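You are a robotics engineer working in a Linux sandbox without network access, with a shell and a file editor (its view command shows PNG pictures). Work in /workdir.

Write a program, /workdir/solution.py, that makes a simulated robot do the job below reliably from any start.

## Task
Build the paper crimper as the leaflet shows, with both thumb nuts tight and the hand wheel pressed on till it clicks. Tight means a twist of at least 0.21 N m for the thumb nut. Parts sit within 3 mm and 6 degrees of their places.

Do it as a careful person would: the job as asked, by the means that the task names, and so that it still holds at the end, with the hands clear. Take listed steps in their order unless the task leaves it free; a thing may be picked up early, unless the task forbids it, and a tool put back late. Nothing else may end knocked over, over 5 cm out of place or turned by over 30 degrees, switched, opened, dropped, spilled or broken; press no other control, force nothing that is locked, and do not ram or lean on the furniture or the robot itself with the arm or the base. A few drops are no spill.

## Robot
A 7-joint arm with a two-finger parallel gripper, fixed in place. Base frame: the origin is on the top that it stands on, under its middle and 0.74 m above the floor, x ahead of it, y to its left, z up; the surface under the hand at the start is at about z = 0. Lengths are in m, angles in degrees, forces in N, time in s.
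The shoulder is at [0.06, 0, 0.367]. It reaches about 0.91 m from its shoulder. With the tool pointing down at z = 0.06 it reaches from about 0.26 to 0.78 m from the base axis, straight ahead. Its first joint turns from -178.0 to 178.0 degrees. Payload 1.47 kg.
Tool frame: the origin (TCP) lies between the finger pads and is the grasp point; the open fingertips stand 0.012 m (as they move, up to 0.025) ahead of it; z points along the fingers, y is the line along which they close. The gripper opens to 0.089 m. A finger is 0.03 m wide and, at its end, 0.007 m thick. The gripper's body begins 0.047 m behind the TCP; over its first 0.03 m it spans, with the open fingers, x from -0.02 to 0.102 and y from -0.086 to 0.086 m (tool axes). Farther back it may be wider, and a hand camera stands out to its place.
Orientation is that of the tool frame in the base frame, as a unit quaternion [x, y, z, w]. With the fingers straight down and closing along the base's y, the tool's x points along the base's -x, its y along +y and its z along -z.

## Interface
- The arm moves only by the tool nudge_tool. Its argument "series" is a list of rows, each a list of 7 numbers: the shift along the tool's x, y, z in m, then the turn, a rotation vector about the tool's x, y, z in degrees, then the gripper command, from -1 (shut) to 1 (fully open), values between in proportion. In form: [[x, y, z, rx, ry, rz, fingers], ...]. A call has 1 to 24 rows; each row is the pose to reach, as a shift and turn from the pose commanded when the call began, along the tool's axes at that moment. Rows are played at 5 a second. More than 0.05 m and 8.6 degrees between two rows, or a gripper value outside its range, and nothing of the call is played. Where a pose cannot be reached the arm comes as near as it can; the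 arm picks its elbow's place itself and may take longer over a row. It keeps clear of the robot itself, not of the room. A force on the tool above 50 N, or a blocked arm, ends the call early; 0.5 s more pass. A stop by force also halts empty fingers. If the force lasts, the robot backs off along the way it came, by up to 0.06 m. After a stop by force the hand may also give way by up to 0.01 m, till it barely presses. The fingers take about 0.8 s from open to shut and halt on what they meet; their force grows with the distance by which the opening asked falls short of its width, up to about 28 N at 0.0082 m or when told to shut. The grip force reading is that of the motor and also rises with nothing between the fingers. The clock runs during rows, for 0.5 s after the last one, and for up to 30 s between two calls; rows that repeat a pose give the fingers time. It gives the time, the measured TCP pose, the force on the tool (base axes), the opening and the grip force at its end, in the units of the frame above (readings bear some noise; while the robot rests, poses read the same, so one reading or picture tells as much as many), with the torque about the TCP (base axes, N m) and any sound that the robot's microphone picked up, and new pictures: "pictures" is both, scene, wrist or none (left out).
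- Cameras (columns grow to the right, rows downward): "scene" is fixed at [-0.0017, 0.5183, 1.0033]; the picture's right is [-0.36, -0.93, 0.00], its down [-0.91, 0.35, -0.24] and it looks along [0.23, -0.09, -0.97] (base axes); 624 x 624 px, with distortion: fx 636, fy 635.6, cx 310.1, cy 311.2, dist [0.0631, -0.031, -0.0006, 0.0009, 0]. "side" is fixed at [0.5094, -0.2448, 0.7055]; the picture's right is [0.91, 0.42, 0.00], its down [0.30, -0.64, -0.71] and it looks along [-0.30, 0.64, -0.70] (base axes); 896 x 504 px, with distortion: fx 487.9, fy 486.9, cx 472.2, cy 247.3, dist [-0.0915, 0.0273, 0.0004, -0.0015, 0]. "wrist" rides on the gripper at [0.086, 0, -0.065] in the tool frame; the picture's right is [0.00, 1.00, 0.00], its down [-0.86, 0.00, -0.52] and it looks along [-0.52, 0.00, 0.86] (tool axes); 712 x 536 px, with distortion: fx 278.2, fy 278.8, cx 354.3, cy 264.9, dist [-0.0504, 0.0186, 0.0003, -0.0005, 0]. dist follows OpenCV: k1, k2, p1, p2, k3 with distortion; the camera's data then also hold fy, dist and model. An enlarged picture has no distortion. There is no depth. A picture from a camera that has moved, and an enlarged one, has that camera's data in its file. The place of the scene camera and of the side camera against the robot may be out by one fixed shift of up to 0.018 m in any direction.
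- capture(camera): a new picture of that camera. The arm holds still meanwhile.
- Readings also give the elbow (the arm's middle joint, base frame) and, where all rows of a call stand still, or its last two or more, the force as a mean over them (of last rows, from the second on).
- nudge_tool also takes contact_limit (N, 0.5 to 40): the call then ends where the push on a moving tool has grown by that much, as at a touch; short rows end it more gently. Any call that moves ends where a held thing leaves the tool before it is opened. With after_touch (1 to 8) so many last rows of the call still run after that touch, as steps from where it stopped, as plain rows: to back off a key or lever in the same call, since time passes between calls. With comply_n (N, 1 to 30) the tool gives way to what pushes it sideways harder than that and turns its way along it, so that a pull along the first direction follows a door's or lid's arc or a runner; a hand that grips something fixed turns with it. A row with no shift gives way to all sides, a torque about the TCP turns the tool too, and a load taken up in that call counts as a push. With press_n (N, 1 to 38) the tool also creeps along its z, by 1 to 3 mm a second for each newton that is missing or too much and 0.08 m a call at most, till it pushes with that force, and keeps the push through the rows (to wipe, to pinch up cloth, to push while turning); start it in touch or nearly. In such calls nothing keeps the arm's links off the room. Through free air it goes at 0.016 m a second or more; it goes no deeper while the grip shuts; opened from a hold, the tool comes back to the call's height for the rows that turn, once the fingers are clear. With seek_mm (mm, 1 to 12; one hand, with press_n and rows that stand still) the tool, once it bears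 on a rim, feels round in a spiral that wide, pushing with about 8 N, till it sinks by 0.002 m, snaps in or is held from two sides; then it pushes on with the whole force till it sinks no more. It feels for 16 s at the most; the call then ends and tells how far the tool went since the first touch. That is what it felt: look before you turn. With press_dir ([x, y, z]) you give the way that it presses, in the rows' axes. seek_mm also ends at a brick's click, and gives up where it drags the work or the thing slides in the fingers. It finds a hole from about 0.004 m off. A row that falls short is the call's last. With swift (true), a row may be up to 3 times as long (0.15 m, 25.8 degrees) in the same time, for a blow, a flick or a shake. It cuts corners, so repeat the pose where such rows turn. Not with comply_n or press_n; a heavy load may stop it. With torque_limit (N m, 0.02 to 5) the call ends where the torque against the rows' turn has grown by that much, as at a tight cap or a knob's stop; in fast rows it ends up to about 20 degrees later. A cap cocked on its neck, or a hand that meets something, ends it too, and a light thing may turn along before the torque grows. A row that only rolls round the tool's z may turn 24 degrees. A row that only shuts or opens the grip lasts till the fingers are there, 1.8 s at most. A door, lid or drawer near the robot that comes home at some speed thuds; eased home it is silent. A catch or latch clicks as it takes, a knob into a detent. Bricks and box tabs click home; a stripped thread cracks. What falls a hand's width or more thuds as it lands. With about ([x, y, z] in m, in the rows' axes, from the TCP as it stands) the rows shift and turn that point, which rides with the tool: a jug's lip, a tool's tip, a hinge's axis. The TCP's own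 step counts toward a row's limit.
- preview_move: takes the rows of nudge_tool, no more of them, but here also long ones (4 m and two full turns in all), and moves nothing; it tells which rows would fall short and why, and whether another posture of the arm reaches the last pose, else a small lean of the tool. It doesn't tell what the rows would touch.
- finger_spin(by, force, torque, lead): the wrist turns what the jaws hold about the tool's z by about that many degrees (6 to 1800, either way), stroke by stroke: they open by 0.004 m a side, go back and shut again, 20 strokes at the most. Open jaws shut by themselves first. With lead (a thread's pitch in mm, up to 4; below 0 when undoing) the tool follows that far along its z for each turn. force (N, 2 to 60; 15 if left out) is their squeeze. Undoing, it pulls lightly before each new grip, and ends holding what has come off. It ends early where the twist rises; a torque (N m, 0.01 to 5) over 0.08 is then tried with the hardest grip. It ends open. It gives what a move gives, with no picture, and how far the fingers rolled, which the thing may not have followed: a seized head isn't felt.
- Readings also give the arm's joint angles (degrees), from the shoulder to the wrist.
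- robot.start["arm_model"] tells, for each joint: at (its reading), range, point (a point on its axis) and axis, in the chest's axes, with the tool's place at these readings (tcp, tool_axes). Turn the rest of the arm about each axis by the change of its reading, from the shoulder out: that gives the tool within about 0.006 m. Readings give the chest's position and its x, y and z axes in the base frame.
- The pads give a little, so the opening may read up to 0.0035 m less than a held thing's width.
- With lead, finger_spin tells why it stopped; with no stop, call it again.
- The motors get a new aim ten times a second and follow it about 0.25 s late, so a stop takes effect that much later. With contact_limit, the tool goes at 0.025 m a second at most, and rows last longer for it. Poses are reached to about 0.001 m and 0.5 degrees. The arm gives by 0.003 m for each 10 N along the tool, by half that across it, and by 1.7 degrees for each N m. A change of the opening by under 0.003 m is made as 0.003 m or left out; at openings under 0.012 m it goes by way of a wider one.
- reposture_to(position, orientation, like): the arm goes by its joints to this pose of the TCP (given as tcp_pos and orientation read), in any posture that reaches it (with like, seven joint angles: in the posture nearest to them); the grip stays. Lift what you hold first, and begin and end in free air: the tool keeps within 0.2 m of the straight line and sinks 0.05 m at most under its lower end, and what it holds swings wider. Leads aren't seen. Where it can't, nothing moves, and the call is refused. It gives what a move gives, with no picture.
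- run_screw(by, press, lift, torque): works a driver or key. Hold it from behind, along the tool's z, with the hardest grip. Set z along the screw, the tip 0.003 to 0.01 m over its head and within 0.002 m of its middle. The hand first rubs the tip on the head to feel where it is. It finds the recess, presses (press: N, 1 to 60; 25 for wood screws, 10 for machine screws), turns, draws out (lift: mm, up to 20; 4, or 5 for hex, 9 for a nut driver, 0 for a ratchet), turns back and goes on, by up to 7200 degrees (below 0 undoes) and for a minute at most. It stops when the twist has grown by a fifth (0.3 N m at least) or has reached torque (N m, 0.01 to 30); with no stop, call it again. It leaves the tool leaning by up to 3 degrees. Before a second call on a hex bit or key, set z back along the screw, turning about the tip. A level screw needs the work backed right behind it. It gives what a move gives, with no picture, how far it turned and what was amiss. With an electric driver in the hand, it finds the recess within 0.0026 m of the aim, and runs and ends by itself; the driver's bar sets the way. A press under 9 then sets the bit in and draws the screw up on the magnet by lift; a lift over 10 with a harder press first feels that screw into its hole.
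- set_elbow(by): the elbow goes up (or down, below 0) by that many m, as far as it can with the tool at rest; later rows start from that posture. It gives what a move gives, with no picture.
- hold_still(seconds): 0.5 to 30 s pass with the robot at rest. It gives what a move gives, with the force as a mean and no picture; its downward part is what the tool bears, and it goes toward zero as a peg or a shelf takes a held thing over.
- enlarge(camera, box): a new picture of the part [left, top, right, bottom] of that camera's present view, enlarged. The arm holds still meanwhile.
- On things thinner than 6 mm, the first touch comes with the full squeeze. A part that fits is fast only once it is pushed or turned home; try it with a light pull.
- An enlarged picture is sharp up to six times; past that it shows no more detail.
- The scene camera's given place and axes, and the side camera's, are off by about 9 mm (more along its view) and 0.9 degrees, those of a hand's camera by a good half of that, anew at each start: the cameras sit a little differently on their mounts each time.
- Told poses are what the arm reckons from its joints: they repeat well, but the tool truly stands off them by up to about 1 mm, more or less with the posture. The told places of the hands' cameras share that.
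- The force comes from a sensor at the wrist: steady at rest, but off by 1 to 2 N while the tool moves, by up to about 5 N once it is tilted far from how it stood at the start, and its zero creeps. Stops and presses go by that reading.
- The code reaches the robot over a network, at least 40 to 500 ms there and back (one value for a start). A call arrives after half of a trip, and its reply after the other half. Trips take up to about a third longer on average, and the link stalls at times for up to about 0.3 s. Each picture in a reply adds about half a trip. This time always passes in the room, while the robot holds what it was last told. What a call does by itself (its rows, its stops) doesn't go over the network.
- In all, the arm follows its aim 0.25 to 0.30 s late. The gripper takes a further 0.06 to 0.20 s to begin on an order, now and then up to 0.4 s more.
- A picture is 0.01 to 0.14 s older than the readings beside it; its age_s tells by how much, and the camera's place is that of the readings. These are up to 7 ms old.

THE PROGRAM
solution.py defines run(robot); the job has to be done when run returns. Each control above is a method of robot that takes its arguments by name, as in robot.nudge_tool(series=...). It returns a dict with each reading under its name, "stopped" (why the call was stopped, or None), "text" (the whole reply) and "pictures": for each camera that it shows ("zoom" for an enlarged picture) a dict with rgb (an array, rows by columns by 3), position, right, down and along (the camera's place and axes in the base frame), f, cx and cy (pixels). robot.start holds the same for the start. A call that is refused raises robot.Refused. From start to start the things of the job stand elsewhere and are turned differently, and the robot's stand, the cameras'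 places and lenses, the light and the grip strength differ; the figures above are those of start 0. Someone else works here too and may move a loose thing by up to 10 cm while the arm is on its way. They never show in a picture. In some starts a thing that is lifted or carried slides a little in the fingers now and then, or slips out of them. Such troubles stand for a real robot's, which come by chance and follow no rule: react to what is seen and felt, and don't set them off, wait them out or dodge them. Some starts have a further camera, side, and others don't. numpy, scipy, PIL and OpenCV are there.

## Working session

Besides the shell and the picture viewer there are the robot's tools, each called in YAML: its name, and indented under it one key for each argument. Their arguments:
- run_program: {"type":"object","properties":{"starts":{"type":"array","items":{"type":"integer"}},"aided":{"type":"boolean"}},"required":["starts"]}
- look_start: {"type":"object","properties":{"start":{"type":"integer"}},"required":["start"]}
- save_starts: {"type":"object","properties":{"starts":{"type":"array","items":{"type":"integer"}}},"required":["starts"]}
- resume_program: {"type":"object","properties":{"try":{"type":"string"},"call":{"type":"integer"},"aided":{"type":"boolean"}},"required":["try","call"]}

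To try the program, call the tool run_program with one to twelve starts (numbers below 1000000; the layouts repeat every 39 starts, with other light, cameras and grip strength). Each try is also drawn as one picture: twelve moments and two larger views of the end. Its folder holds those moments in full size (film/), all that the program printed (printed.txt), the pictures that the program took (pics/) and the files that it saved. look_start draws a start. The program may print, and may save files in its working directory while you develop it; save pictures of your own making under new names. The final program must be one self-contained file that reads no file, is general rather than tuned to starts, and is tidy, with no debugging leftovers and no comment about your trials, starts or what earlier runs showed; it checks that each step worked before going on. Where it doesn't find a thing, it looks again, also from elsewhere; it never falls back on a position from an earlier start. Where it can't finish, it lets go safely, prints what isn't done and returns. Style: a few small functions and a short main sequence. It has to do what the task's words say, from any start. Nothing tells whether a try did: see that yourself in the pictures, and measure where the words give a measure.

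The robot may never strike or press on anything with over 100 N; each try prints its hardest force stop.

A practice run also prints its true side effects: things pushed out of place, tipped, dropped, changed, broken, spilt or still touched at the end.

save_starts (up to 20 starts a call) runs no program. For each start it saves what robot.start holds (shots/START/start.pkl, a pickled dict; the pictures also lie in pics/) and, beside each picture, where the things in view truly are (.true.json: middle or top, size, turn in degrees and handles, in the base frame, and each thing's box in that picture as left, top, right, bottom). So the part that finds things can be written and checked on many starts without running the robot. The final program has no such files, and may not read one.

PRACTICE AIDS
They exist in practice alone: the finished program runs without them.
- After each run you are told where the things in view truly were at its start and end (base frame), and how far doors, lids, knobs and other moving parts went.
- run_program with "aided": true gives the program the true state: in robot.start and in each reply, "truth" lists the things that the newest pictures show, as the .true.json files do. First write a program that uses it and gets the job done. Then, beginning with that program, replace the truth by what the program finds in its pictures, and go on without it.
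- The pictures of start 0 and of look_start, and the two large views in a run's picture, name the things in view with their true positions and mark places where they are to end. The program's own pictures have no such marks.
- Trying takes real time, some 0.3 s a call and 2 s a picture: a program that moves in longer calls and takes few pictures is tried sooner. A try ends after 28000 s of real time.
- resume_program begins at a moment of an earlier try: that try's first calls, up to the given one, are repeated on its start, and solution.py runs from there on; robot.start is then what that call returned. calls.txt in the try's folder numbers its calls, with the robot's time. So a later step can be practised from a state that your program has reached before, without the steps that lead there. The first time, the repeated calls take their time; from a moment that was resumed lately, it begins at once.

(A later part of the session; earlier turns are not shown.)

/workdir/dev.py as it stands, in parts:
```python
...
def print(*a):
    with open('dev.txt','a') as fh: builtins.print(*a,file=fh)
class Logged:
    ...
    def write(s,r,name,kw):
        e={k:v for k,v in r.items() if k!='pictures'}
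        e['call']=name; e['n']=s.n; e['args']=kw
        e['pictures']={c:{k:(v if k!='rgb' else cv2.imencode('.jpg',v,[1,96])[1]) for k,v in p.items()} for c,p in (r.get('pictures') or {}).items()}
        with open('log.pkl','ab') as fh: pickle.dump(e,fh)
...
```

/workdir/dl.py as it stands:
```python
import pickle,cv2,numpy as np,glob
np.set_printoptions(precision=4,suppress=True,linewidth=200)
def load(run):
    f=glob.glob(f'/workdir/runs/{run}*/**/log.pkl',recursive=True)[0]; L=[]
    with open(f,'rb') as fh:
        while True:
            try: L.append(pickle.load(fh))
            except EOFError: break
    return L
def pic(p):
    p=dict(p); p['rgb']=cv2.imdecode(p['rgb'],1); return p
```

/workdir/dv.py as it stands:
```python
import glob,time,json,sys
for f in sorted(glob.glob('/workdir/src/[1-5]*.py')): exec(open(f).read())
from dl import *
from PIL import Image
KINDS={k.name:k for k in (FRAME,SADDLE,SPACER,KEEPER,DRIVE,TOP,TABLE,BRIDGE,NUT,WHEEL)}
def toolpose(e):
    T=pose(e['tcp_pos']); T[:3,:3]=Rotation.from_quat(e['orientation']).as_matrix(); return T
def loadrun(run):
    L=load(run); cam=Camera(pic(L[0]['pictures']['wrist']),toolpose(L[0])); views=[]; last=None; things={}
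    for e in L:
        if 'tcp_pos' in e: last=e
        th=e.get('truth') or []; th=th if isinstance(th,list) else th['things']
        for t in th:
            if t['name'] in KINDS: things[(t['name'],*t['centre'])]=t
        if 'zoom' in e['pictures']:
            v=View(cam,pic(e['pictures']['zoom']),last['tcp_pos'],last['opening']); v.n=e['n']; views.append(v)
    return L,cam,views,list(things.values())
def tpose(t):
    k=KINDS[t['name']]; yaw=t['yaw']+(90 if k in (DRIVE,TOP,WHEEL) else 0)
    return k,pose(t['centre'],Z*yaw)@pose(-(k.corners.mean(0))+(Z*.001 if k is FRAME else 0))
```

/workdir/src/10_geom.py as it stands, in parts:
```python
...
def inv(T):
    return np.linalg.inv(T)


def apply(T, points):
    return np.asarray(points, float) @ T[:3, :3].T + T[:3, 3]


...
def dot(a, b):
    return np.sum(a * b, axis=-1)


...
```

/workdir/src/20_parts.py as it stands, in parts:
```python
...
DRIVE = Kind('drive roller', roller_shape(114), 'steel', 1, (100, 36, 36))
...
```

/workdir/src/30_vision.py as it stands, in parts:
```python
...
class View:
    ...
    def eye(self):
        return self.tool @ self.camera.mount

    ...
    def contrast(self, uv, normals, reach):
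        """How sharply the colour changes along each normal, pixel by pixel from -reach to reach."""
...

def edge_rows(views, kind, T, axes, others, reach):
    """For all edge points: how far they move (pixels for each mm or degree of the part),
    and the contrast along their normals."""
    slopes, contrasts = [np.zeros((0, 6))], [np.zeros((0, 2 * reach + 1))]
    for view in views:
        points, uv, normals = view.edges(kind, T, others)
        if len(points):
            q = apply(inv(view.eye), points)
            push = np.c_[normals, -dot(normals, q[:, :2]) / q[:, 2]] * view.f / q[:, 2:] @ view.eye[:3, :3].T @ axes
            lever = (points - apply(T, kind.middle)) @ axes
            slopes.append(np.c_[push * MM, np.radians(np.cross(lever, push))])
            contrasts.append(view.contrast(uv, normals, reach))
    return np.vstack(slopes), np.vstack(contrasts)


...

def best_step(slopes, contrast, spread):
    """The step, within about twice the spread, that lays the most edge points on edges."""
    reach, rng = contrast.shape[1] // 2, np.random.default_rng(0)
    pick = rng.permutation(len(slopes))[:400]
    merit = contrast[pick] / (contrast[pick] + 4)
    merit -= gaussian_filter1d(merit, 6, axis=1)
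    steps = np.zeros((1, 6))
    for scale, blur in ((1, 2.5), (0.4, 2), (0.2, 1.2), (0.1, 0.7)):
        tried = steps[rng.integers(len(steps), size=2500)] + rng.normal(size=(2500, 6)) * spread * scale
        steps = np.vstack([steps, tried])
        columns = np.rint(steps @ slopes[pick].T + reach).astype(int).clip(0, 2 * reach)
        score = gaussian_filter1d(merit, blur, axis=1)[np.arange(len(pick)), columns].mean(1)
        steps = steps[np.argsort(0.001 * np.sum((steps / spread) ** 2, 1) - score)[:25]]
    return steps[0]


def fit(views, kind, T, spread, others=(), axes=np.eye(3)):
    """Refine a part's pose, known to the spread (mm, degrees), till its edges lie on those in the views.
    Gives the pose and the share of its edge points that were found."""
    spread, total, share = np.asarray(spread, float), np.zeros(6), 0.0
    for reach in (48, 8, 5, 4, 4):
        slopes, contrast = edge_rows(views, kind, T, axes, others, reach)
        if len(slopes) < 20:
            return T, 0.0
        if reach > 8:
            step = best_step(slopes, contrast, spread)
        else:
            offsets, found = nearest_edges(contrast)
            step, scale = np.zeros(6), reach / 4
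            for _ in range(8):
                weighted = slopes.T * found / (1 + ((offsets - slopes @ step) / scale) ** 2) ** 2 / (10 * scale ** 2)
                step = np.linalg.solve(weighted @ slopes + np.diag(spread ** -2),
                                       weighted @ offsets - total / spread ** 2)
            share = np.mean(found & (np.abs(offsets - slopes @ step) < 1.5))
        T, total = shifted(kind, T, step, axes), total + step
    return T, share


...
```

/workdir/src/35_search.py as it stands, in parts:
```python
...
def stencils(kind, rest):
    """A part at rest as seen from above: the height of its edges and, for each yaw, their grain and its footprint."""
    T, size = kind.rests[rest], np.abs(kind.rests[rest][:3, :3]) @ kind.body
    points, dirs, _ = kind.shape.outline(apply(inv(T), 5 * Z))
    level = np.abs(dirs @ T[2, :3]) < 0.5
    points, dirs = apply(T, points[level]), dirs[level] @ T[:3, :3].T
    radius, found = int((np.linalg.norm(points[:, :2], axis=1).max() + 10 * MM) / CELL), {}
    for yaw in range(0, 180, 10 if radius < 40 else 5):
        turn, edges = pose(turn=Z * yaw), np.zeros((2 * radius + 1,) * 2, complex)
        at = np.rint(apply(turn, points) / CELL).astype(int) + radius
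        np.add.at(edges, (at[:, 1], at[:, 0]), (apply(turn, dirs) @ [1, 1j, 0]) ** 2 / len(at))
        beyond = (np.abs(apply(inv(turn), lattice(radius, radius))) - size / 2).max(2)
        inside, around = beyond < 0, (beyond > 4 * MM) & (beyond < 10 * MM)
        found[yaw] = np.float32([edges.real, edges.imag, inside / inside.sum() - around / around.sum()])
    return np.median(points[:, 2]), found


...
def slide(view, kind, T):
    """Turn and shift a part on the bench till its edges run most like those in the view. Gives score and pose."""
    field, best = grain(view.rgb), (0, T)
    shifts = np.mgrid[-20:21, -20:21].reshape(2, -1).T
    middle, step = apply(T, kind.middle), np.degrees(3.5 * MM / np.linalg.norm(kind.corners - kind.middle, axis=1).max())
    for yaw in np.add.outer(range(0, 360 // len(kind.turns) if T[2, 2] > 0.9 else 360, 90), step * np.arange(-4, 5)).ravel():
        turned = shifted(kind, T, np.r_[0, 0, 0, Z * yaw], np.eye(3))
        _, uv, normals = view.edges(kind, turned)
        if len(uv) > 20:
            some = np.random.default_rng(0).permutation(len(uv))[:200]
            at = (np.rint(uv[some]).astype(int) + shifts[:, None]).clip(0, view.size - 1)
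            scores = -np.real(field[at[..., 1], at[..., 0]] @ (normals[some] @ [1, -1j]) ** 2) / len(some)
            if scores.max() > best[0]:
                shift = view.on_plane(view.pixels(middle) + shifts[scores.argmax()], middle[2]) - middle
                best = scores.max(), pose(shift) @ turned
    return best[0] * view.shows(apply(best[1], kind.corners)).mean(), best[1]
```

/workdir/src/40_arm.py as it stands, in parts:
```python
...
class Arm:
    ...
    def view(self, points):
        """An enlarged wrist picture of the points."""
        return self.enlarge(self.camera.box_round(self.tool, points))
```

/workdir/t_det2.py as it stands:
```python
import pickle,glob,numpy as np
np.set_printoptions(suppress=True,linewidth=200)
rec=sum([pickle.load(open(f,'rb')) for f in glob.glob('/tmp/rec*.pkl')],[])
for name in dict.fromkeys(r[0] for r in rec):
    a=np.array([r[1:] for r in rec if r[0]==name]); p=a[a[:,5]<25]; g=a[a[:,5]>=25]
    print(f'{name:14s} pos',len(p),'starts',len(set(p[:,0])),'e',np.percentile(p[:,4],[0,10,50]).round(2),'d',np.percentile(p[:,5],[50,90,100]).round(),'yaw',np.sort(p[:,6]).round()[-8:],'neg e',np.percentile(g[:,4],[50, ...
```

View /workdir/start0/pics/000_scene.png

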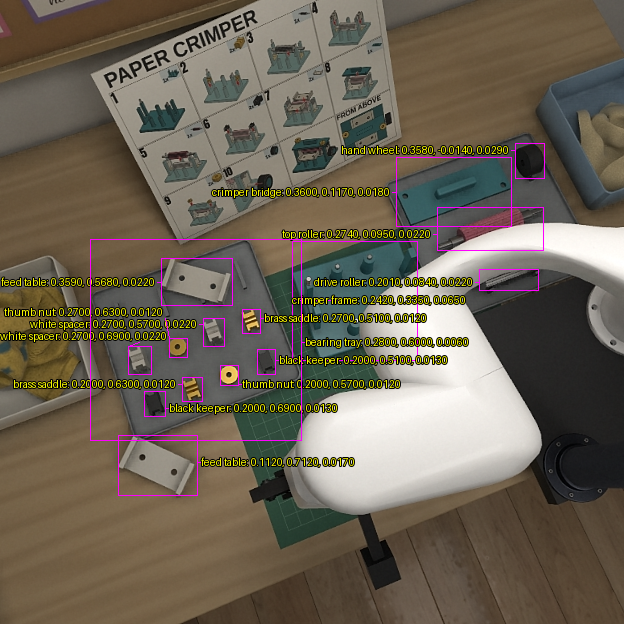

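View /workdir/start0/pics/000_side.png

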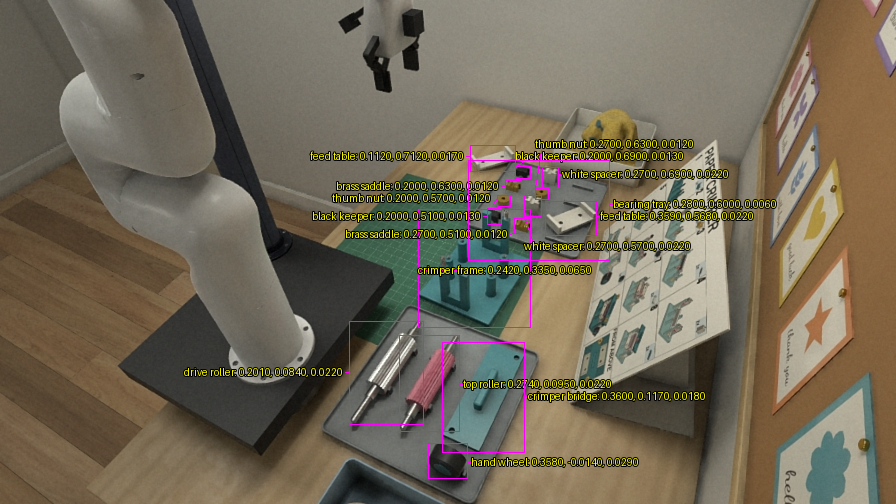

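```bash
cd /workdir; cat t_det.py; cat x4.py | head -60; cat runs/015_start53/dev.txt | cut -c1-170 | tail -75
```

```text
exec(open('dv.py').read())
tb=0; n=0; rec=[]
for s in map(int,sys.argv[1:]):
    L,cam,views,things=loadrun(f'014_start{s}')
    for v in views:
        v.rgb=v.rgb[:470]; v.size=np.array([v.size[0],470])
    for k in (DRIVE,WHEEL,KEEPER,TABLE,FRAME):
        ts=[tpose(t)[1] for t in things if t['name']==k.name]
        for vi,v in enumerate(sorted(views,key=lambda v:-candidates(v,k,0)[0][0])[:4]):
            for r,(sc,T) in enumerate(candidates(v,k,0)[:4]):
                t0=time.time(); e,T=slide(v,k,T); n+=1; tb+=time.time()-t0
                d=[np.linalg.norm((apply(T,k.middle)-apply(t,k.middle))[:2]) for t in ts]; j=int(np.argmin(d))
                rec.append((k.name,s,vi,r,sc,e,d[j]*1000,abs(wrap(yaw_of(T)-yaw_of(ts[j]),360/len(k.turns)))))
print(tb/n)
pickle.dump(rec,open(f'/tmp/rec{sys.argv[1]}.pkl','wb'))

def run(robot):
    job = Job(robot); arm=job.arm
    job.measure_frame()
    step=STEPS[0]; held=job.pick(step)
    if held is None: held=job.pick(step)
    job.go(overhead(job.frame@pose(step.entry)@step.place@inv(held)))
    sg=1 if robot.start['tcp_pos'][1]>0.25 else -1
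    for off in ((1,0),(0,1),(2,0),(0,2),(1.5,1.5)):
        held=job.aim(step,held,8*MM)
        for m in range(4):
            goal=job.frame@pose(np.r_[off,0]*MM*sg)@step.place@inv(held)
            arm.move(raised(goal,0.076)); t=arm.now['clock']; e0=(inv(job.frame@step.place)@arm.tool@held)[:3,3]*1000
            if m==0: arm.feel(raised(goal,0.06),12)
            if m==1: arm.play(way_through([arm.tool,raised(goal,0.06)],2*MM),comply_n=1.5,contact_limit=12)
            if m==2:
                arm.feel(raised(goal,0.06),3); arm.play([arm.tool]*4,press_n=9,seek_mm=3)
            if m==3:
                arm.feel(raised(goal,0.06),3); arm.play([arm.tool]*6,press_n=7,comply_n=1)
            e=inv(job.frame@step.place)@arm.tool@held
            print('TEST',off,m,e0.round(1),'->',(e[:3,3]*1000).round(1),turn_of(e).round(1),arm.now['contact_force'],round(arm.now['clock']-t,1),[l for l in arm.now['text'].split('\n') if ':' not in l or 'seek' in l or 'touch' in l][:2])
            arm.move(raised(arm.tool,0.078-e[2,3]))
    job.insert(step,held)
    for step in STEPS[1:3]:
        held=job.pick(step)
        if held is None: held=job.pick(step)
        job.insert(step,held)
   [358] f252 wheel 0.16 by [-4.6 10.   0.4  0.  -0.   1.2] at [-107.5 -182.    28.2] 36.4
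   [358] f253 wheel 0.10 by [-1.7  6.1  0.2  0.  -0.  -0. ] at [-104.5 -185.8   28. ] 65.2
   [358] f254 wheel 0.46 by [-8.2  3.5  0.4 -0.   0.  -3.4] at [-111.1 -188.4   28.2] 91.9
   [358] f255 wheel 0.09 by [-1.5  4.8  0.2  0.   0.   0.3] at [-104.4 -187.1   28. ] 125.6
   [358] f256 wheel 0.18 by [ 1.3  7.1  0.1 -0.  -0.   0.2] at [-101.6 -184.8   27.9] 155.4
   [358] f257 wheel 0.34 by [-1.3  7.1  0.2 -0.  -0.  -2.5] at [-104.2 -184.8   28. ] -177.3
   [358] f258 wheel 0.26 by [-5.2  7.5  0.3  0.   0.  -1.1] at [-108.1 -184.5   28.1] -145.9
   [358] f259 wheel 0.12 by [-0.   3.2  0.1  0.  -0.   0.7] at [-102.9 -188.7   27.9] -114.1
   [358] f260 wheel 0.40 by [-8.2  0.9  0.3  0.   0.  -3.5] at [-111.1 -191.    28.1] -88.3
   [358] f261 wheel 0.42 by [-0.1  0.   0.  -0.  -0.  -0.4] at [-111.2 -188.3   28.2] 91.5
   [359] f262 wheel 0.60 by [ 3.8 -1.4  0.3  0.   0.  -5.8] at [ 358.4 -118.2   28.1] -90.5
   [359] f263 wheel 0.23 by [ -3.1  -2.5  -0.1   0.    0.  -11. ] at [ 351.5 -119.2   27.7] -65.7
   [359] f264 wheel 0.28 by [-6.   3.   0.1 -0.  -0.  10.4] at [ 348.6 -113.7   27.9] -14.4
   [359] f265 wheel 0.25 by [-7.5 -7.5 -0.2 -0.1 -0.1 -5.8] at [ 347.1 -124.2   27.6] -0.6
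   [359] f266 wheel 0.24 by [ 5.7  2.6  0.3 -0.   0.   5.1] at [ 360.2 -114.2   28.1] 40.3
   [359] f267 wheel 0.28 by [ 3.7  0.5  0.1 -0.1 -0.   9.2] at [ 358.3 -116.3   27.9] 74.5
   [359] f268 wheel 0.68 by [ 3.8  2.4  0.4 -0.1  0.  -5.8] at [ 358.4 -114.3   28.2] 89.5
   [359] f269 wheel 0.18 by [-3.8  0.7 -0.  -0.   0.  -7.8] at [ 350.7 -116.1   27.8] 117.4
   [359] f270 wheel 0.20 by [ 3.6 -0.3  0.1 -0.  -0.   7.4] at [ 358.1 -117.1   27.9] 162.6
   [359] f271 wheel 0.24 by [-5.4 -2.3  0.  -0.  -0.   2.5] at [ 349.2 -119.    27.8] -172.3
   [359] f272 wheel 0.28 by [ 0.9 -1.8 -0.1 -0.  -0.  -2.5] at [ 355.5 -118.6   27.7] -147.3
   [359] f273 wheel 0.25 by [ 5.1 -2.3  0.2 -0.   0.  12.3] at [ 359.7 -119.    28. ] -102.5
   [359] f274 wheel 0.68 by [-0.  -0.1  0.1 -0.  -0.  -0. ] at [ 358.4 -114.4   28.3] 89.4
   [362] f275 wheel 0.45 by [ 0.3 -1.1  0.1 -0.  -0.  -0.5] at [ 358.6 -115.5   28.4] 88.9
   [367] f276 wheel 0.62 by [ 3.1 -2.   0.3  0.   0.  -5.6] at [ 358.8 -118.1   28.1] -90.5
   [367] f277 wheel 0.20 by [ -3.6  -3.1  -0.   -0.1  -0.  -10.8] at [ 352.1 -119.3   27.8] -65.6
   [367] f278 wheel 0.27 by [-6.6  2.9  0.  -0.  -0.1 10.4] at [ 349.1 -113.3   27.8] -14.5
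   [367] f279 wheel 0.23 by [-8.4  1.4  0.  -0.   0.2 -7.4] at [ 347.3 -114.8   27.8] -2.3
   [367] f280 wheel 0.29 by [ 4.9  1.4  0.3 -0.   0.   2.6] at [ 360.6 -114.7   28.1] 37.7
   [367] f281 wheel 0.29 by [ 5.2  0.7  0.2 -0.2 -0.1 10. ] at [ 360.9 -115.5   28. ] 75.1
   [367] f282 wheel 0.70 by [ 3.1  2.   0.4 -0.   0.  -5.6] at [ 358.8 -114.2   28.2] 89.5
   [367] f283 wheel 0.21 by [-3.3  0.6 -0.1 -0.1 -0.  -9.5] at [ 352.4 -115.5   27.7] 115.6
   [367] f284 wheel 0.23 by [ 3.1 -0.5 -0.1 -0.   0.   7.9] at [ 358.8 -116.7   27.7] 163.0
   [367] f285 wheel 0.22 by [-6.2 -2.5 -0.1 -0.   0.   1.8] at [ 349.5 -118.7   27.7] -173.1
   [367] f286 wheel 0.26 by [ 0.1 -2.5 -0.1  0.  -0.  -2.9] at [ 355.8 -118.7   27.7] -147.8
   [367] f287 wheel 0.18 by [ 6.  -2.9  0.   0.   0.  11.4] at [ 361.7 -119.1   27.8] -103.4
   [367] f288 wheel 0.70 by [ 0.  -0.   0.1  0.  -0.  -0. ] at [ 358.8 -114.2   28.2] 89.5
   [370] f289 wheel 0.44 by [-0.4 -1.3  0.  -0.  -0.  -0.6] at [ 358.4 -115.5   28.2] 88.9
   [375] f290 wheel 0.62 by [ 2.9 -1.9  0.4  0.   0.  -5.7] at [ 358.6 -118.2   28.2] -90.6
   [375] f291 wheel 0.22 by [ -3.7  -3.1  -0.1   0.    0.  -10.4] at [ 351.9 -119.3   27.7] -65.3
   [375] f292 wheel 0.27 by [-6.6  2.5  0.1  0.   0.1 10. ] at [ 349.1 -113.8   27.9] -14.8
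   [375] f293 wheel 0.19 by [-2.9 -2.4 -0.   0.  -0.   4. ] at [ 352.8 -118.7   27.8] 9.2
   [375] f294 wheel 0.26 by [ 4.6  1.9  0.2 -0.   0.   3.5] at [ 360.3 -114.4   28. ] 38.7
   [375] f295 wheel 0.24 by [ 7.2  1.   0.2 -0.2 -0.   4.7] at [ 362.9 -115.3   28. ] 69.9
   [375] f296 wheel 0.69 by [ 2.9  2.   0.4 -0.1  0.  -5.7] at [ 358.6 -114.3   28.2] 89.4
   [375] f297 wheel 0.23 by [ -2.4   1.   -0.   -0.   -0.  -13. ] at [ 353.2 -115.2   27.8] 112.2
   [375] f298 wheel 0.21 by [ 4.2 -0.7  0.  -0.   0.   4.6] at [ 359.8 -116.9   27.8] 159.8
   [375] f299 wheel 0.26 by [-6.3 -2.8  0.  -0.   0.   2.3] at [ 349.4 -119.    27.8] -172.6
   [375] f300 wheel 0.26 by [-0.1 -1.8 -0.1 -0.  -0.  -3.3] at [ 355.5 -118.1   27.7] -148.1
   [375] f301 wheel 0.24 by [ 6.3 -2.1  0.1 -0.   0.  11.7] at [ 362.  -118.4   27.9] -103.2
   [375] f302 wheel 0.70 by [-0.  -0.1  0.1 -0.  -0.  -0.1] at [ 358.6 -114.4   28.3] 89.4
   [378] f303 wheel 0.45 by [ 0.  -1.   0.1  0.  -0.  -0.5] at [ 358.7 -115.3   28.4] 88.9
   [383] f304 wheel 0.62 by [ 2.3 -2.1  0.3  0.   0.  -5.6] at [ 358.5 -118.2   28.1] -90.5
   [383] f305 wheel 0.19 by [ -4.1  -3.1  -0.1  -0.   -0.  -10.7] at [ 352.1 -119.3   27.7] -65.7
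   [383] f306 wheel 0.26 by [-7.3  2.2  0.1 -0.1 -0.3 10.6] at [ 348.9 -114.    27.9] -14.4
   [383] f307 wheel 0.22 by [-3.7 -2.7 -0.1  0.  -0.   5.6] at [ 352.5 -118.9   27.7] 10.7
   [383] f308 wheel 0.28 by [4.2 2.1 0.1 0.  0.  3.9] at [ 360.4 -114.1   27.9] 39.0
   [383] f309 wheel 0.23 by [ 6.5  1.   0.1 -0.1  0.   5.2] at [ 362.7 -115.2   27.9] 70.3
   [383] f310 wheel 0.69 by [ 2.4  1.8  0.4 -0.1  0.  -5.6] at [ 358.5 -114.4   28.2] 89.4
   [383] f311 wheel 0.20 by [ -3.    1.1  -0.1   0.    0.  -11.3] at [ 353.1 -115.1   27.7] 113.7
   [383] f312 wheel 0.20 by [ 3.3 -0.7  0.  -0.1 -0.1  7.5] at [ 359.5 -116.8   27.8] 162.6
   [383] f313 wheel 0.25 by [-6.6 -2.9 -0.1  0.  -0.1  3.3] at [ 349.5 -119.    27.7] -171.7
   [383] f314 wheel 0.22 by [-0.8 -2.1 -0.1 -0.   0.  -4.1] at [ 355.3 -118.3   27.7] -149.0
   [383] f315 wheel 0.23 by [ 5.4 -2.3  0.1  0.  -0.1 13. ] at [ 361.6 -118.4   27.9] -101.9
   [383] f316 wheel 0.69 by [-0.  -0.1  0.1 -0.  -0.  -0. ] at [ 358.5 -114.4   28.3] 89.4
   [386] f317 wheel 0.43 by [-0.1 -1.2  0.  -0.   0.  -0.6] at [ 358.5 -115.6   28.3] 88.8
Traceback (most recent call last):
  File "solution.py", line 872, in run
    try: _run(Logged(robot))
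         ~~~~^^^^^^^^^^^^^^^
  File "solution.py", line 823, in run
    raise Stuck('no pick')
<run_path>.Stuck: no pick

real 1854.8492205142975
```

```bash
cd /workdir; for r in runs/01[3-6]*; do echo $r $(grep -c ' roller ' $r/dev.txt) $(grep -c RESULT $r/dev.txt); done | column -c 160; grep -h 'RESULT\|spin' runs/015_start53/dev.txt | cut -c1-150; cat runs/015_start53/printed.txt | tail -30 | cut -c1-220; grep -h -A6 -m1 ' roller ' runs/016_start53/dev.txt | cut -c1-150
```

```text
RESULT brass saddle [ 0.33 -0.19 -0.81] [-0.65 -0.14 -0.21] 0.79
RESULT brass saddle [0.41 0.33 0.34] [-0.18  0.36 -0.02] 0.98
RESULT drive roller [-0.03  0.94 -0.48] [ 0.06 -0.15  0.39] 0.81
RESULT white spacer [ 0.05 -0.17  0.43] [ 0.17 -0.16  0.23] 0.92
RESULT white spacer [0.2  0.47 0.79] [ 0.4  -0.02 -0.2 ] 0.9
RESULT top roller [-0.62 -0.3   0.27] [ 0.01  0.01 -0.19] 0.88
RESULT black keeper [ 0.2  -0.18 -0.07] [ 0.08 -0.06  0.45] 0.93
RESULT black keeper [ 0.29 -0.11 -0.58] [-0.57  0.19  0.15] 0.91
RESULT feed table [ 0.05 -0.21  0.55] [-0.29  0.12  0.4 ] 0.98
RESULT feed table [-0.14 -0.4   0.71] [-0.72 -0.21  0.1 ] 0.92
RESULT crimper bridge [-1.02 -0.33  0.3 ] [-0.18 -0.22 -0.21] 0.94
   [319] spin [ 0.5   2.08 13.67] [  -0.63    1.15 -110.77] [-0.5, 0.3, -0.3] 0.0396
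   [320] finger_spin STOP the wrist has no room to roll [-0.3, 0.3, -0.1] [-0.03, -0.05, 0.02]
   [320] spin [ 0.55  2.12 13.67] [  -0.5     1.15 -110.77] [-0.3, 0.3, -0.1] 0.0277
   [321] finger_spin STOP the wrist has no room to roll [-0.7, 0.1, -0.1] [-0.04, -0.08, 0.02]
   [321] spin [ 0.55  2.12 13.67] [  -0.5     1.15 -110.77] [-0.7, 0.1, -0.1] 0.0277
RESULT thumb nut [-1.5   1.05  1.29] [ 0.16 -0.81  0.24] 0.51
   [344] spin [-0.3 -0.4  4.2] [ 0.56 -0.88 89.35] [-0.6, 0.4, -0.2] 0.0393
   [345] spin [-0.24 -0.26  1.5 ] [ 0.69 -0.88 89.67] [-0.5, 0.3, -0.2] 0.0393
   [346] finger_spin STOP the twist at the wrist rose to the torque asked for [-0.5, 0.5, -0.1] [-0.1, -0.09, 0.01]
   [346] spin [0.71 0.2  0.7 ] [   0.04    0.52 -157.41] [-0.5, 0.5, -0.1] 0.0393
RESULT thumb nut [ 0.39 -0.45  1.19] [0.3  0.15 0.15] 0.94
Traceback (most recent call last):
  File "solution.py", line 872, in run
    try: _run(Logged(robot))
         ~~~~^^^^^^^^^^^^^^^
  File "solution.py", line 823, in run
    raise Stuck('no pick')
<run_path>.Stuck: no pick

   [195] f47 roller 0.35 by [12.5 -6.5  0.4 -0.1 -0.   5. ] at [455.8 401.6  21.4] 90.6
   [195] f48 roller 0.37 by [12.3 -6.6  0.4 -0.1 -0.   4.1] at [455.6 401.5  21.4] -90.3
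   [195] f49 roller 0.40 by [ 0.4 -0.1  0.  -0.  -0.   0.4] at [456.  401.4  21.5] -89.9
   [196] f50 roller 0.28 by [  2.  -10.   -0.1   0.   -0.   -0.6] at [332.4 631.   20.9] -0.0
   [196] f51 roller 0.31 by [  2.7 -10.   -0.1   0.    0.   -0.6] at [333.1 631.   20.9] -180.0
   [196] f52 roller 0.31 by [ 0.1 -0.  -0.   0.  -0.   0. ] at [333.2 631.   20.9] -180.0
   [197] f53 roller 0.22 by [ 8.9  0.4  0.3  0.  -0.  -6. ] at [454.9 442.9  21.3] 79.6bash: column: command not found
grep: runs/013_start41/dev.txt: No such file or directory
grep: runs/013_start41/dev.txt: No such file or directory
```

```bash
cd /workdir; for r in runs/01[4-6]*; do echo -n "$r $(grep -c ' roller ' $r/dev.txt) $(grep -c RESULT $r/dev.txt); "; done; echo; cat runs/015_start53/printed.txt | tail -30 | cut -c1-220; ls runs/015_start53; python3 - <<'E'
from dl import *
L=load('015_start53')
for e in L:
    if e['n'] in (346,345): print(e['text'][:900]); print({k:v for k,v in e.items() if k not in('text','pictures','truth','args')})
E
```

```text
runs/014_start40  ; runs/014_start41  ; runs/014_start44  ; runs/014_start47  ; runs/014_start48  ; runs/014_start49  ; runs/014_start53  ; runs/014_start54  ; runs/014_start70  ; runs/014_start72  ; runs/014_start73  ; runs/014_start77  ; runs/015_start53 50 13; runs/015_start78 37 2; runs/016_start40 60 3; runs/016_start47 0 1; runs/016_start53 39 3; runs/016_start78 127 2; 
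Traceback (most recent call last):
  File "solution.py", line 872, in run
    try: _run(Logged(robot))
         ~~~~^^^^^^^^^^^^^^^
  File "solution.py", line 823, in run
    raise Stuck('no pick')
<run_path>.Stuck: no pick

calls.txt
dev.txt
film
film.png
fit001.jpg
fit002.jpg
fit003.jpg
fit004.jpg
fit005.jpg
fit006.jpg
fit007.jpg
fit008.jpg
fit009.jpg
fit010.jpg
fit011.jpg
fit012.jpg
fit013.jpg
fit014.jpg
fit015.jpg
fit016.jpg
fit017.jpg
fit018.jpg
fit019.jpg
fit020.jpg
fit021.jpg
fit022.jpg
fit023.jpg
fit024.jpg
fit025.jpg
fit026.jpg
fit027.jpg
fit028.jpg
fit029.jpg
fit030.jpg
fit031.jpg
fit032.jpg
fit033.jpg
fit034.jpg
fit035.jpg
fit036.jpg
fit037.jpg
fit038.jpg
fit039.jpg
fit040.jpg
fit041.jpg
fit042.jpg
fit043.jpg
fit044.jpg
fit045.jpg
fit046.jpg
fit047.jpg
fit048.jpg
fit049.jpg
fit050.jpg
fit051.jpg
fit052.jpg
fit053.jpg
fit054.jpg
fit055.jpg
fit056.jpg
fit057.jpg
fit058.jpg
fit059.jpg
fit060.jpg
fit061.jpg
fit062.jpg
fit063.jpg
fit064.jpg
fit065.jpg
fit066.jpg
fit067.jpg
fit068.jpg
fit069.jpg
fit070.jpg
fit071.jpg
fit072.jpg
fit073.jpg
fit074.jpg
fit075.jpg
fit076.jpg
fit077.jpg
fit078.jpg
fit079.jpg
fit080.jpg
fit081.jpg
fit082.jpg
fit083.jpg
fit084.jpg
fit085.jpg
fit086.jpg
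fit087.jpg
fit088.jpg
fit089.jpg
fit090.jpg
fit091.jpg
fit092.jpg
fit093.jpg
fit094.jpg
fit095.jpg
fit096.jpg
fit097.jpg
fit098.jpg
fit099.jpg
fit100.jpg
fit101.jpg
fit102.jpg
fit103.jpg
fit104.jpg
fit105.jpg
fit106.jpg
fit107.jpg
fit108.jpg
fit109.jpg
fit110.jpg
fit111.jpg
fit112.jpg
fit113.jpg
fit114.jpg
fit115.jpg
fit116.jpg
fit117.jpg
fit118.jpg
fit119.jpg
fit120.jpg
fit121.jpg
fit122.jpg
fit123.jpg
fit124.jpg
fit125.jpg
fit126.jpg
fit127.jpg
fit128.jpg
fit129.jpg
fit130.jpg
fit131.jpg
fit132.jpg
fit133.jpg
fit134.jpg
fit135.jpg
fit136.jpg
fit137.jpg
fit138.jpg
fit139.jpg
fit140.jpg
fit141.jpg
fit142.jpg
fit143.jpg
fit144.jpg
fit145.jpg
fit146.jpg
fit147.jpg
fit148.jpg
fit149.jpg
fit150.jpg
fit151.jpg
fit152.jpg
fit153.jpg
fit154.jpg
fit155.jpg
fit156.jpg
fit157.jpg
fit158.jpg
fit159.jpg
fit160.jpg
fit161.jpg
fit162.jpg
fit163.jpg
fit164.jpg
fit165.jpg
fit166.jpg
fit167.jpg
fit168.jpg
fit169.jpg
fit170.jpg
fit171.jpg
fit172.jpg
fit173.jpg
fit174.jpg
fit175.jpg
fit176.jpg
fit177.jpg
fit178.jpg
fit179.jpg
fit180.jpg
fit181.jpg
fit182.jpg
fit183.jpg
fit184.jpg
fit185.jpg
fit186.jpg
fit187.jpg
fit188.jpg
fit189.jpg
fit190.jpg
fit191.jpg
fit192.jpg
fit193.jpg
fit194.jpg
fit195.jpg
fit196.jpg
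fit197.jpg
fit198.jpg
fit199.jpg
fit200.jpg
fit201.jpg
fit202.jpg
fit203.jpg
fit204.jpg
fit205.jpg
fit206.jpg
fit207.jpg
fit208.jpg
fit209.jpg
fit210.jpg
fit211.jpg
fit212.jpg
fit213.jpg
fit214.jpg
fit215.jpg
fit216.jpg
fit217.jpg
fit218.jpg
fit219.jpg
fit220.jpg
fit221.jpg
fit222.jpg
fit223.jpg
fit224.jpg
fit225.jpg
fit226.jpg
fit227.jpg
fit228.jpg
fit229.jpg
fit230.jpg
fit231.jpg
fit232.jpg
fit233.jpg
fit234.jpg
fit235.jpg
fit236.jpg
fit237.jpg
fit238.jpg
fit239.jpg
fit240.jpg
fit241.jpg
fit242.jpg
fit243.jpg
fit244.jpg
fit245.jpg
fit246.jpg
fit247.jpg
fit248.jpg
fit249.jpg
fit250.jpg
fit251.jpg
fit252.jpg
fit253.jpg
fit254.jpg
fit255.jpg
fit256.jpg
fit257.jpg
fit258.jpg
fit259.jpg
fit260.jpg
fit261.jpg
fit262.jpg
fit263.jpg
fit264.jpg
fit265.jpg
fit266.jpg
fit267.jpg
fit268.jpg
fit269.jpg
fit270.jpg
fit271.jpg
fit272.jpg
fit273.jpg
fit274.jpg
fit275.jpg
fit276.jpg
fit277.jpg
fit278.jpg
fit279.jpg
fit280.jpg
fit281.jpg
fit282.jpg
fit283.jpg
fit284.jpg
fit285.jpg
fit286.jpg
fit287.jpg
fit288.jpg
fit289.jpg
fit290.jpg
fit291.jpg
fit292.jpg
fit293.jpg
fit294.jpg
fit295.jpg
fit296.jpg
fit297.jpg
fit298.jpg
fit299.jpg
fit300.jpg
fit301.jpg
fit302.jpg
fit303.jpg
fit304.jpg
fit305.jpg
fit306.jpg
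fit307.jpg
fit308.jpg
fit309.jpg
fit310.jpg
fit311.jpg
fit312.jpg
fit313.jpg
fit314.jpg
fit315.jpg
fit316.jpg
fit317.jpg
log.pkl
pics
printed.txt
solution.py
clock: 987.8
tcp_pos: [0.2834, 0.3201, 0.1454]
orientation: [-0.703, 0.711, 0.006, -0.004]
contact_force: [-0.5, 0.3, -0.2]
mean force: [-0.71, 0.3, -0.27]
ft_torque: [-0.07, -0.08, 0.02]
opening: 0.0393
grip_force: 0.0
joint angles: [35.4, 5.9, 19.0, 145.2, -2.3, 29.6, 147.0]
elbow: [0.1151, 0.06, 0.6531]
chest position: [-0.0, 0.0002, 0.3671]
chest axes: [[1.0, 0.0, 0.0], [0.0, 1.0, 0.0], [0.0, 0.0, 1.0]]
fingers rolled: 900.0
strokes: 6
{'stopped': None, 'clock': 987.8, 'tcp_pos': [0.2834, 0.3201, 0.1454], 'orientation': [-0.703, 0.711, 0.006, -0.004], 'contact_force': [-0.5, 0.3, -0.2], 'mean force': [-0.71, 0.3, -0.27], 'ft_torque': [-0.07, -0.08, 0.02], 'opening': 0.0393, 'grip_force': 0.0, 'joint angles': [35.4, 5.9, 19.0, 145.2, -2.3, 29.6, 147.0], 'elbow': [0.1151, 0.06, 0.6531], 'chest position': [-0.0, 0.0002, 0.3671], 'chest axes': [[1.0, 0.0, 0.0], [0.0, 1.0, 0.0], [0.0, 0.0, 1.0]], 'fingers rolled': 900.0, 'strokes': 6, 'call': 'finger_spin', 'n': 345}
clock: 1012.2
tcp_pos: [0.2832, 0.3209, 0.1446]
orientation: [0.981, 0.193, -0.004, -0.002]
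contact_force: [-0.5, 0.5, -0.1]
mean force: [-0.39, 0.48, -0.14]
ft_torque: [-0.1, -0.09, 0.01]
opening: 0.0393
grip_force: 0.1
joint angles: [27.3, 6.5, 27.1, 145.1, -5.1, 29.4, 36.5]
elbow: [0.1202, 0.0581, 0.653]
chest position: [-0.0, 0.0002, 0.3671]
chest axes: [[1.0, 0.0, 0.0], [0.0, 1.0, 0.0], [0.0, 0.0, 1.0]]
fingers rolled: 100.0
strokes: 3
stopped: the twist at the wrist rose to the torque asked for
{'stopped': 'the twist at the wrist rose to the torque asked for', 'clock': 1012.2, 'tcp_pos': [0.2832, 0.3209, 0.1446], 'orientation': [0.981, 0.193, -0.004, -0.002], 'contact_force': [-0.5, 0.5, -0.1], 'mean force': [-0.39, 0.48, -0.14], 'ft_torque': [-0.1, -0.09, 0.01], 'opening': 0.0393, 'grip_force': 0.1, 'joint angles': [27.3, 6.5, 27.1, 145.1, -5.1, 29.4, 36.5], 'elbow': [0.1202, 0.0581, 0.653], 'chest position': [-0.0, 0.0002, 0.3671], 'chest axes': [[1.0, 0.0, 0.0], [0.0, 1.0, 0.0], [0.0, 0.0, 1.0]], 'fingers rolled': 100.0, 'strokes': 3, 'call': 'finger_spin', 'n': 346}grep: runs/014_start40/dev.txt: No such file or directory
grep: runs/014_start40/dev.txt: No such file or directory
grep: runs/014_start41/dev.txt: No such file or directory
grep: runs/014_start41/dev.txt: No such file or directory
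grep: runs/014_start44/dev.txt: No such file or directory
grep: runs/014_start44/dev.txt: No such file or directory
grep: runs/014_start47/dev.txt: No such file or directory
grep: runs/014_start47/dev.txt: No such file or directory
grep: runs/014_start48/dev.txt: No such file or directory
grep: runs/014_start48/dev.txt: No such file or directory
grep: runs/014_start49/dev.txt: No such file or directory
grep: runs/014_start49/dev.txt: No such file or directory
grep: runs/014_start53/dev.txt: No such file or directory
grep: runs/014_start53/dev.txt: No such file or directory
grep: runs/014_start54/dev.txt: No such file or directory
grep: runs/014_start54/dev.txt: No such file or directory
grep: runs/014_start70/dev.txt: No such file or directory
grep: runs/014_start70/dev.txt: No such file or directory
grep: runs/014_start72/dev.txt: No such file or directory
grep: runs/014_start72/dev.txt: No such file or directory
grep: runs/014_start73/dev.txt: No such file or directory
grep: runs/014_start73/dev.txt: No such file or directory
grep: runs/014_start77/dev.txt: No such file or directory
grep: runs/014_start77/dev.txt: No such file or directory
```

```bash
cd /workdir; python3 - <<'E'
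import re
s=open('src/30_vision.py').read()
s=s.replace('''def edge_rows(views, kind, T, axes, others, reach):
    """For all edge points: how far they move (pixels for each mm or degree of the part),
    and the contrast along their normals."""
    slopes, contrasts = [np.zeros((0, 6))], [np.zeros((0, 2 * reach + 1))]
''','''def rarity(normals):
    """Weights, summing to 1, that let the few edges across a long part count as much as the many along it."""
    weights = dot(normals @ np.linalg.inv(normals.T @ normals + 0.06 * len(normals) * np.eye(2)), normals)
    return weights / weights.sum()


def edge_rows(views, kind, T, axes, others, reach):
    """For all edge points: how far they move (pixels for each mm or degree of the part),
    the contrast along their normals, and their weights."""
    slopes, contrasts, weights = [np.zeros((0, 6))], [np.zeros((0, 2 * reach + 1))], [[]]
''')
s=s.replace('''            contrasts.append(view.contrast(uv, normals, reach))
    return np.vstack(slopes), np.vstack(contrasts)''','''            contrasts.append(view.contrast(uv, normals, reach))
            weights.append(rarity(normals) * len(normals))
    return np.vstack(slopes), np.vstack(contrasts), np.concatenate(weights)''')
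s=s.replace('def best_step(slopes, contrast, spread):','def best_step(slopes, contrast, weights, spread):')
s=s.replace('pick = rng.permutation(len(slopes))[:400]','pick = np.searchsorted(np.cumsum(weights), np.linspace(0, weights.sum(), 402)[1:-1])')
s=s.replace('slopes, contrast = edge_rows(','slopes, contrast, weights = edge_rows(')
s=s.replace('best_step(slopes, contrast, spread)\n        else','best_step(slopes, contrast, weights, spread)\n        else')
s=s.replace('share = np.mean(found & (np.abs(offsets - slopes @ step) < 1.5))','share = np.average(found & (np.abs(offsets - slopes @ step) < 1.5), weights=weights)')
open('src/30_vision.py','w').write(s)
s=open('src/35_search.py').read()
s=s.replace('for yaw in range(0, 180, 10 if radius < 40 else 5):','for yaw in range(0, 360 if kind is DRIVE else 180, 10 if radius < 40 else 5):')
s=s.replace('''        np.add.at(edges, (at[:, 1], at[:, 0]), (apply(turn, dirs) @ [1, 1j, 0]) ** 2 / len(at))''','''        np.add.at(edges, (at[:, 1], at[:, 0]), (apply(turn, dirs) @ [1, 1j, 0]) ** 2 * rarity(dirs[:, :2]))''')
s=s.replace('''            some = np.random.default_rng(0).permutation(len(uv))[:200]''','''            some = np.searchsorted(np.cumsum(rarity(normals)), np.linspace(0, 1, 202)[1:-1])''')
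open('src/35_search.py','w').write(s)
E
(python3 t_det.py 40 41 44 47 48 49 &  python3 t_det.py 53 54 70 72 73 77; wait); python3 t_det2.py; ls /tmp/rec*
```

```text
Still running in the background as job /tmp/bash_jobs.1000/71787b175e20 (pid 4032).
```

```bash
cat /tmp/bash_jobs.1000/71787b175e20/stdout /tmp/bash_jobs.1000/71787b175e20/stderr; cd /workdir; python3 - <<'E'
from dl import *
L=load('016_start47')
for e in L:
    if e.get('stopped') and 'left' in e['stopped']: print(e['n'],e['call'],e['text'][-300:]); print([k for k in e])
for e in L:
    if 'thud' in e.get('text','') or 'sound' in e.get('text',''): print(e['n'],e['text'][-200:])
E
```

```text
0.7086275557676951
0.7138963813583056
drive roller   pos 85 starts 12 e [0.15 0.23 0.36] d [ 7. 15. 24.] yaw [178. 178. 178. 179. 179. 179. 180. 180.] neg e [0.22 0.33 0.41 0.48]
hand wheel     pos 68 starts 12 e [0.22 0.35 0.59] d [ 7. 15. 24.] yaw [ 11.  19. 175. 175. 175. 180. 180. 180.] neg e [0.31 0.4  0.53 0.58]
black keeper   pos 118 starts 12 e [0.22 0.43 0.62] d [ 4. 10. 11.] yaw [5. 5. 5. 5. 5. 5. 5. 5.] neg e [0.25 0.36 0.55 0.62]
feed table     pos 158 starts 12 e [0.27 0.38 0.55] d [ 6. 15. 23.] yaw [ 6.  6.  6.  7.  7.  7.  7. 10.] neg e [0.26 0.35 0.39 0.42]
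crimper frame  pos 82 starts 12 e [0.03 0.22 0.39] d [ 5.  9. 22.] yaw [ 2.  2.  2.  2.  2.  2. 67. 72.] neg e [0.12 0.19 0.24 0.25]
/tmp/rec40.pkl
/tmp/rec47.pkl
/tmp/rec49.pkl
/tmp/rec53.pkl
170 nudge_tool  45.5, 62.6]
elbow: [0.1999, 0.0489, 0.625]
joints allow a turn about the tool's z of: [120.0, -270.0]
chest position: [-0.0001, -0.0001, 0.3671]
chest axes: [[1.0, 0.0, 0.0], [0.0, 1.0, 0.0], [0.0, 0.0, 1.0]]
stopped in row 4: the held thing left the tool; the commanded pose is now the measured one
['stopped', 'text', 'clock', 'tcp_pos', 'orientation', 'contact_force', 'ft_torque', 'opening', 'grip_force', 'joint angles', 'elbow', "joints allow a turn about the tool's z of", 'chest position', 'chest axes', 'stopped in row 4', 'truth', 'call', 'n', 'args', 'pictures']
```

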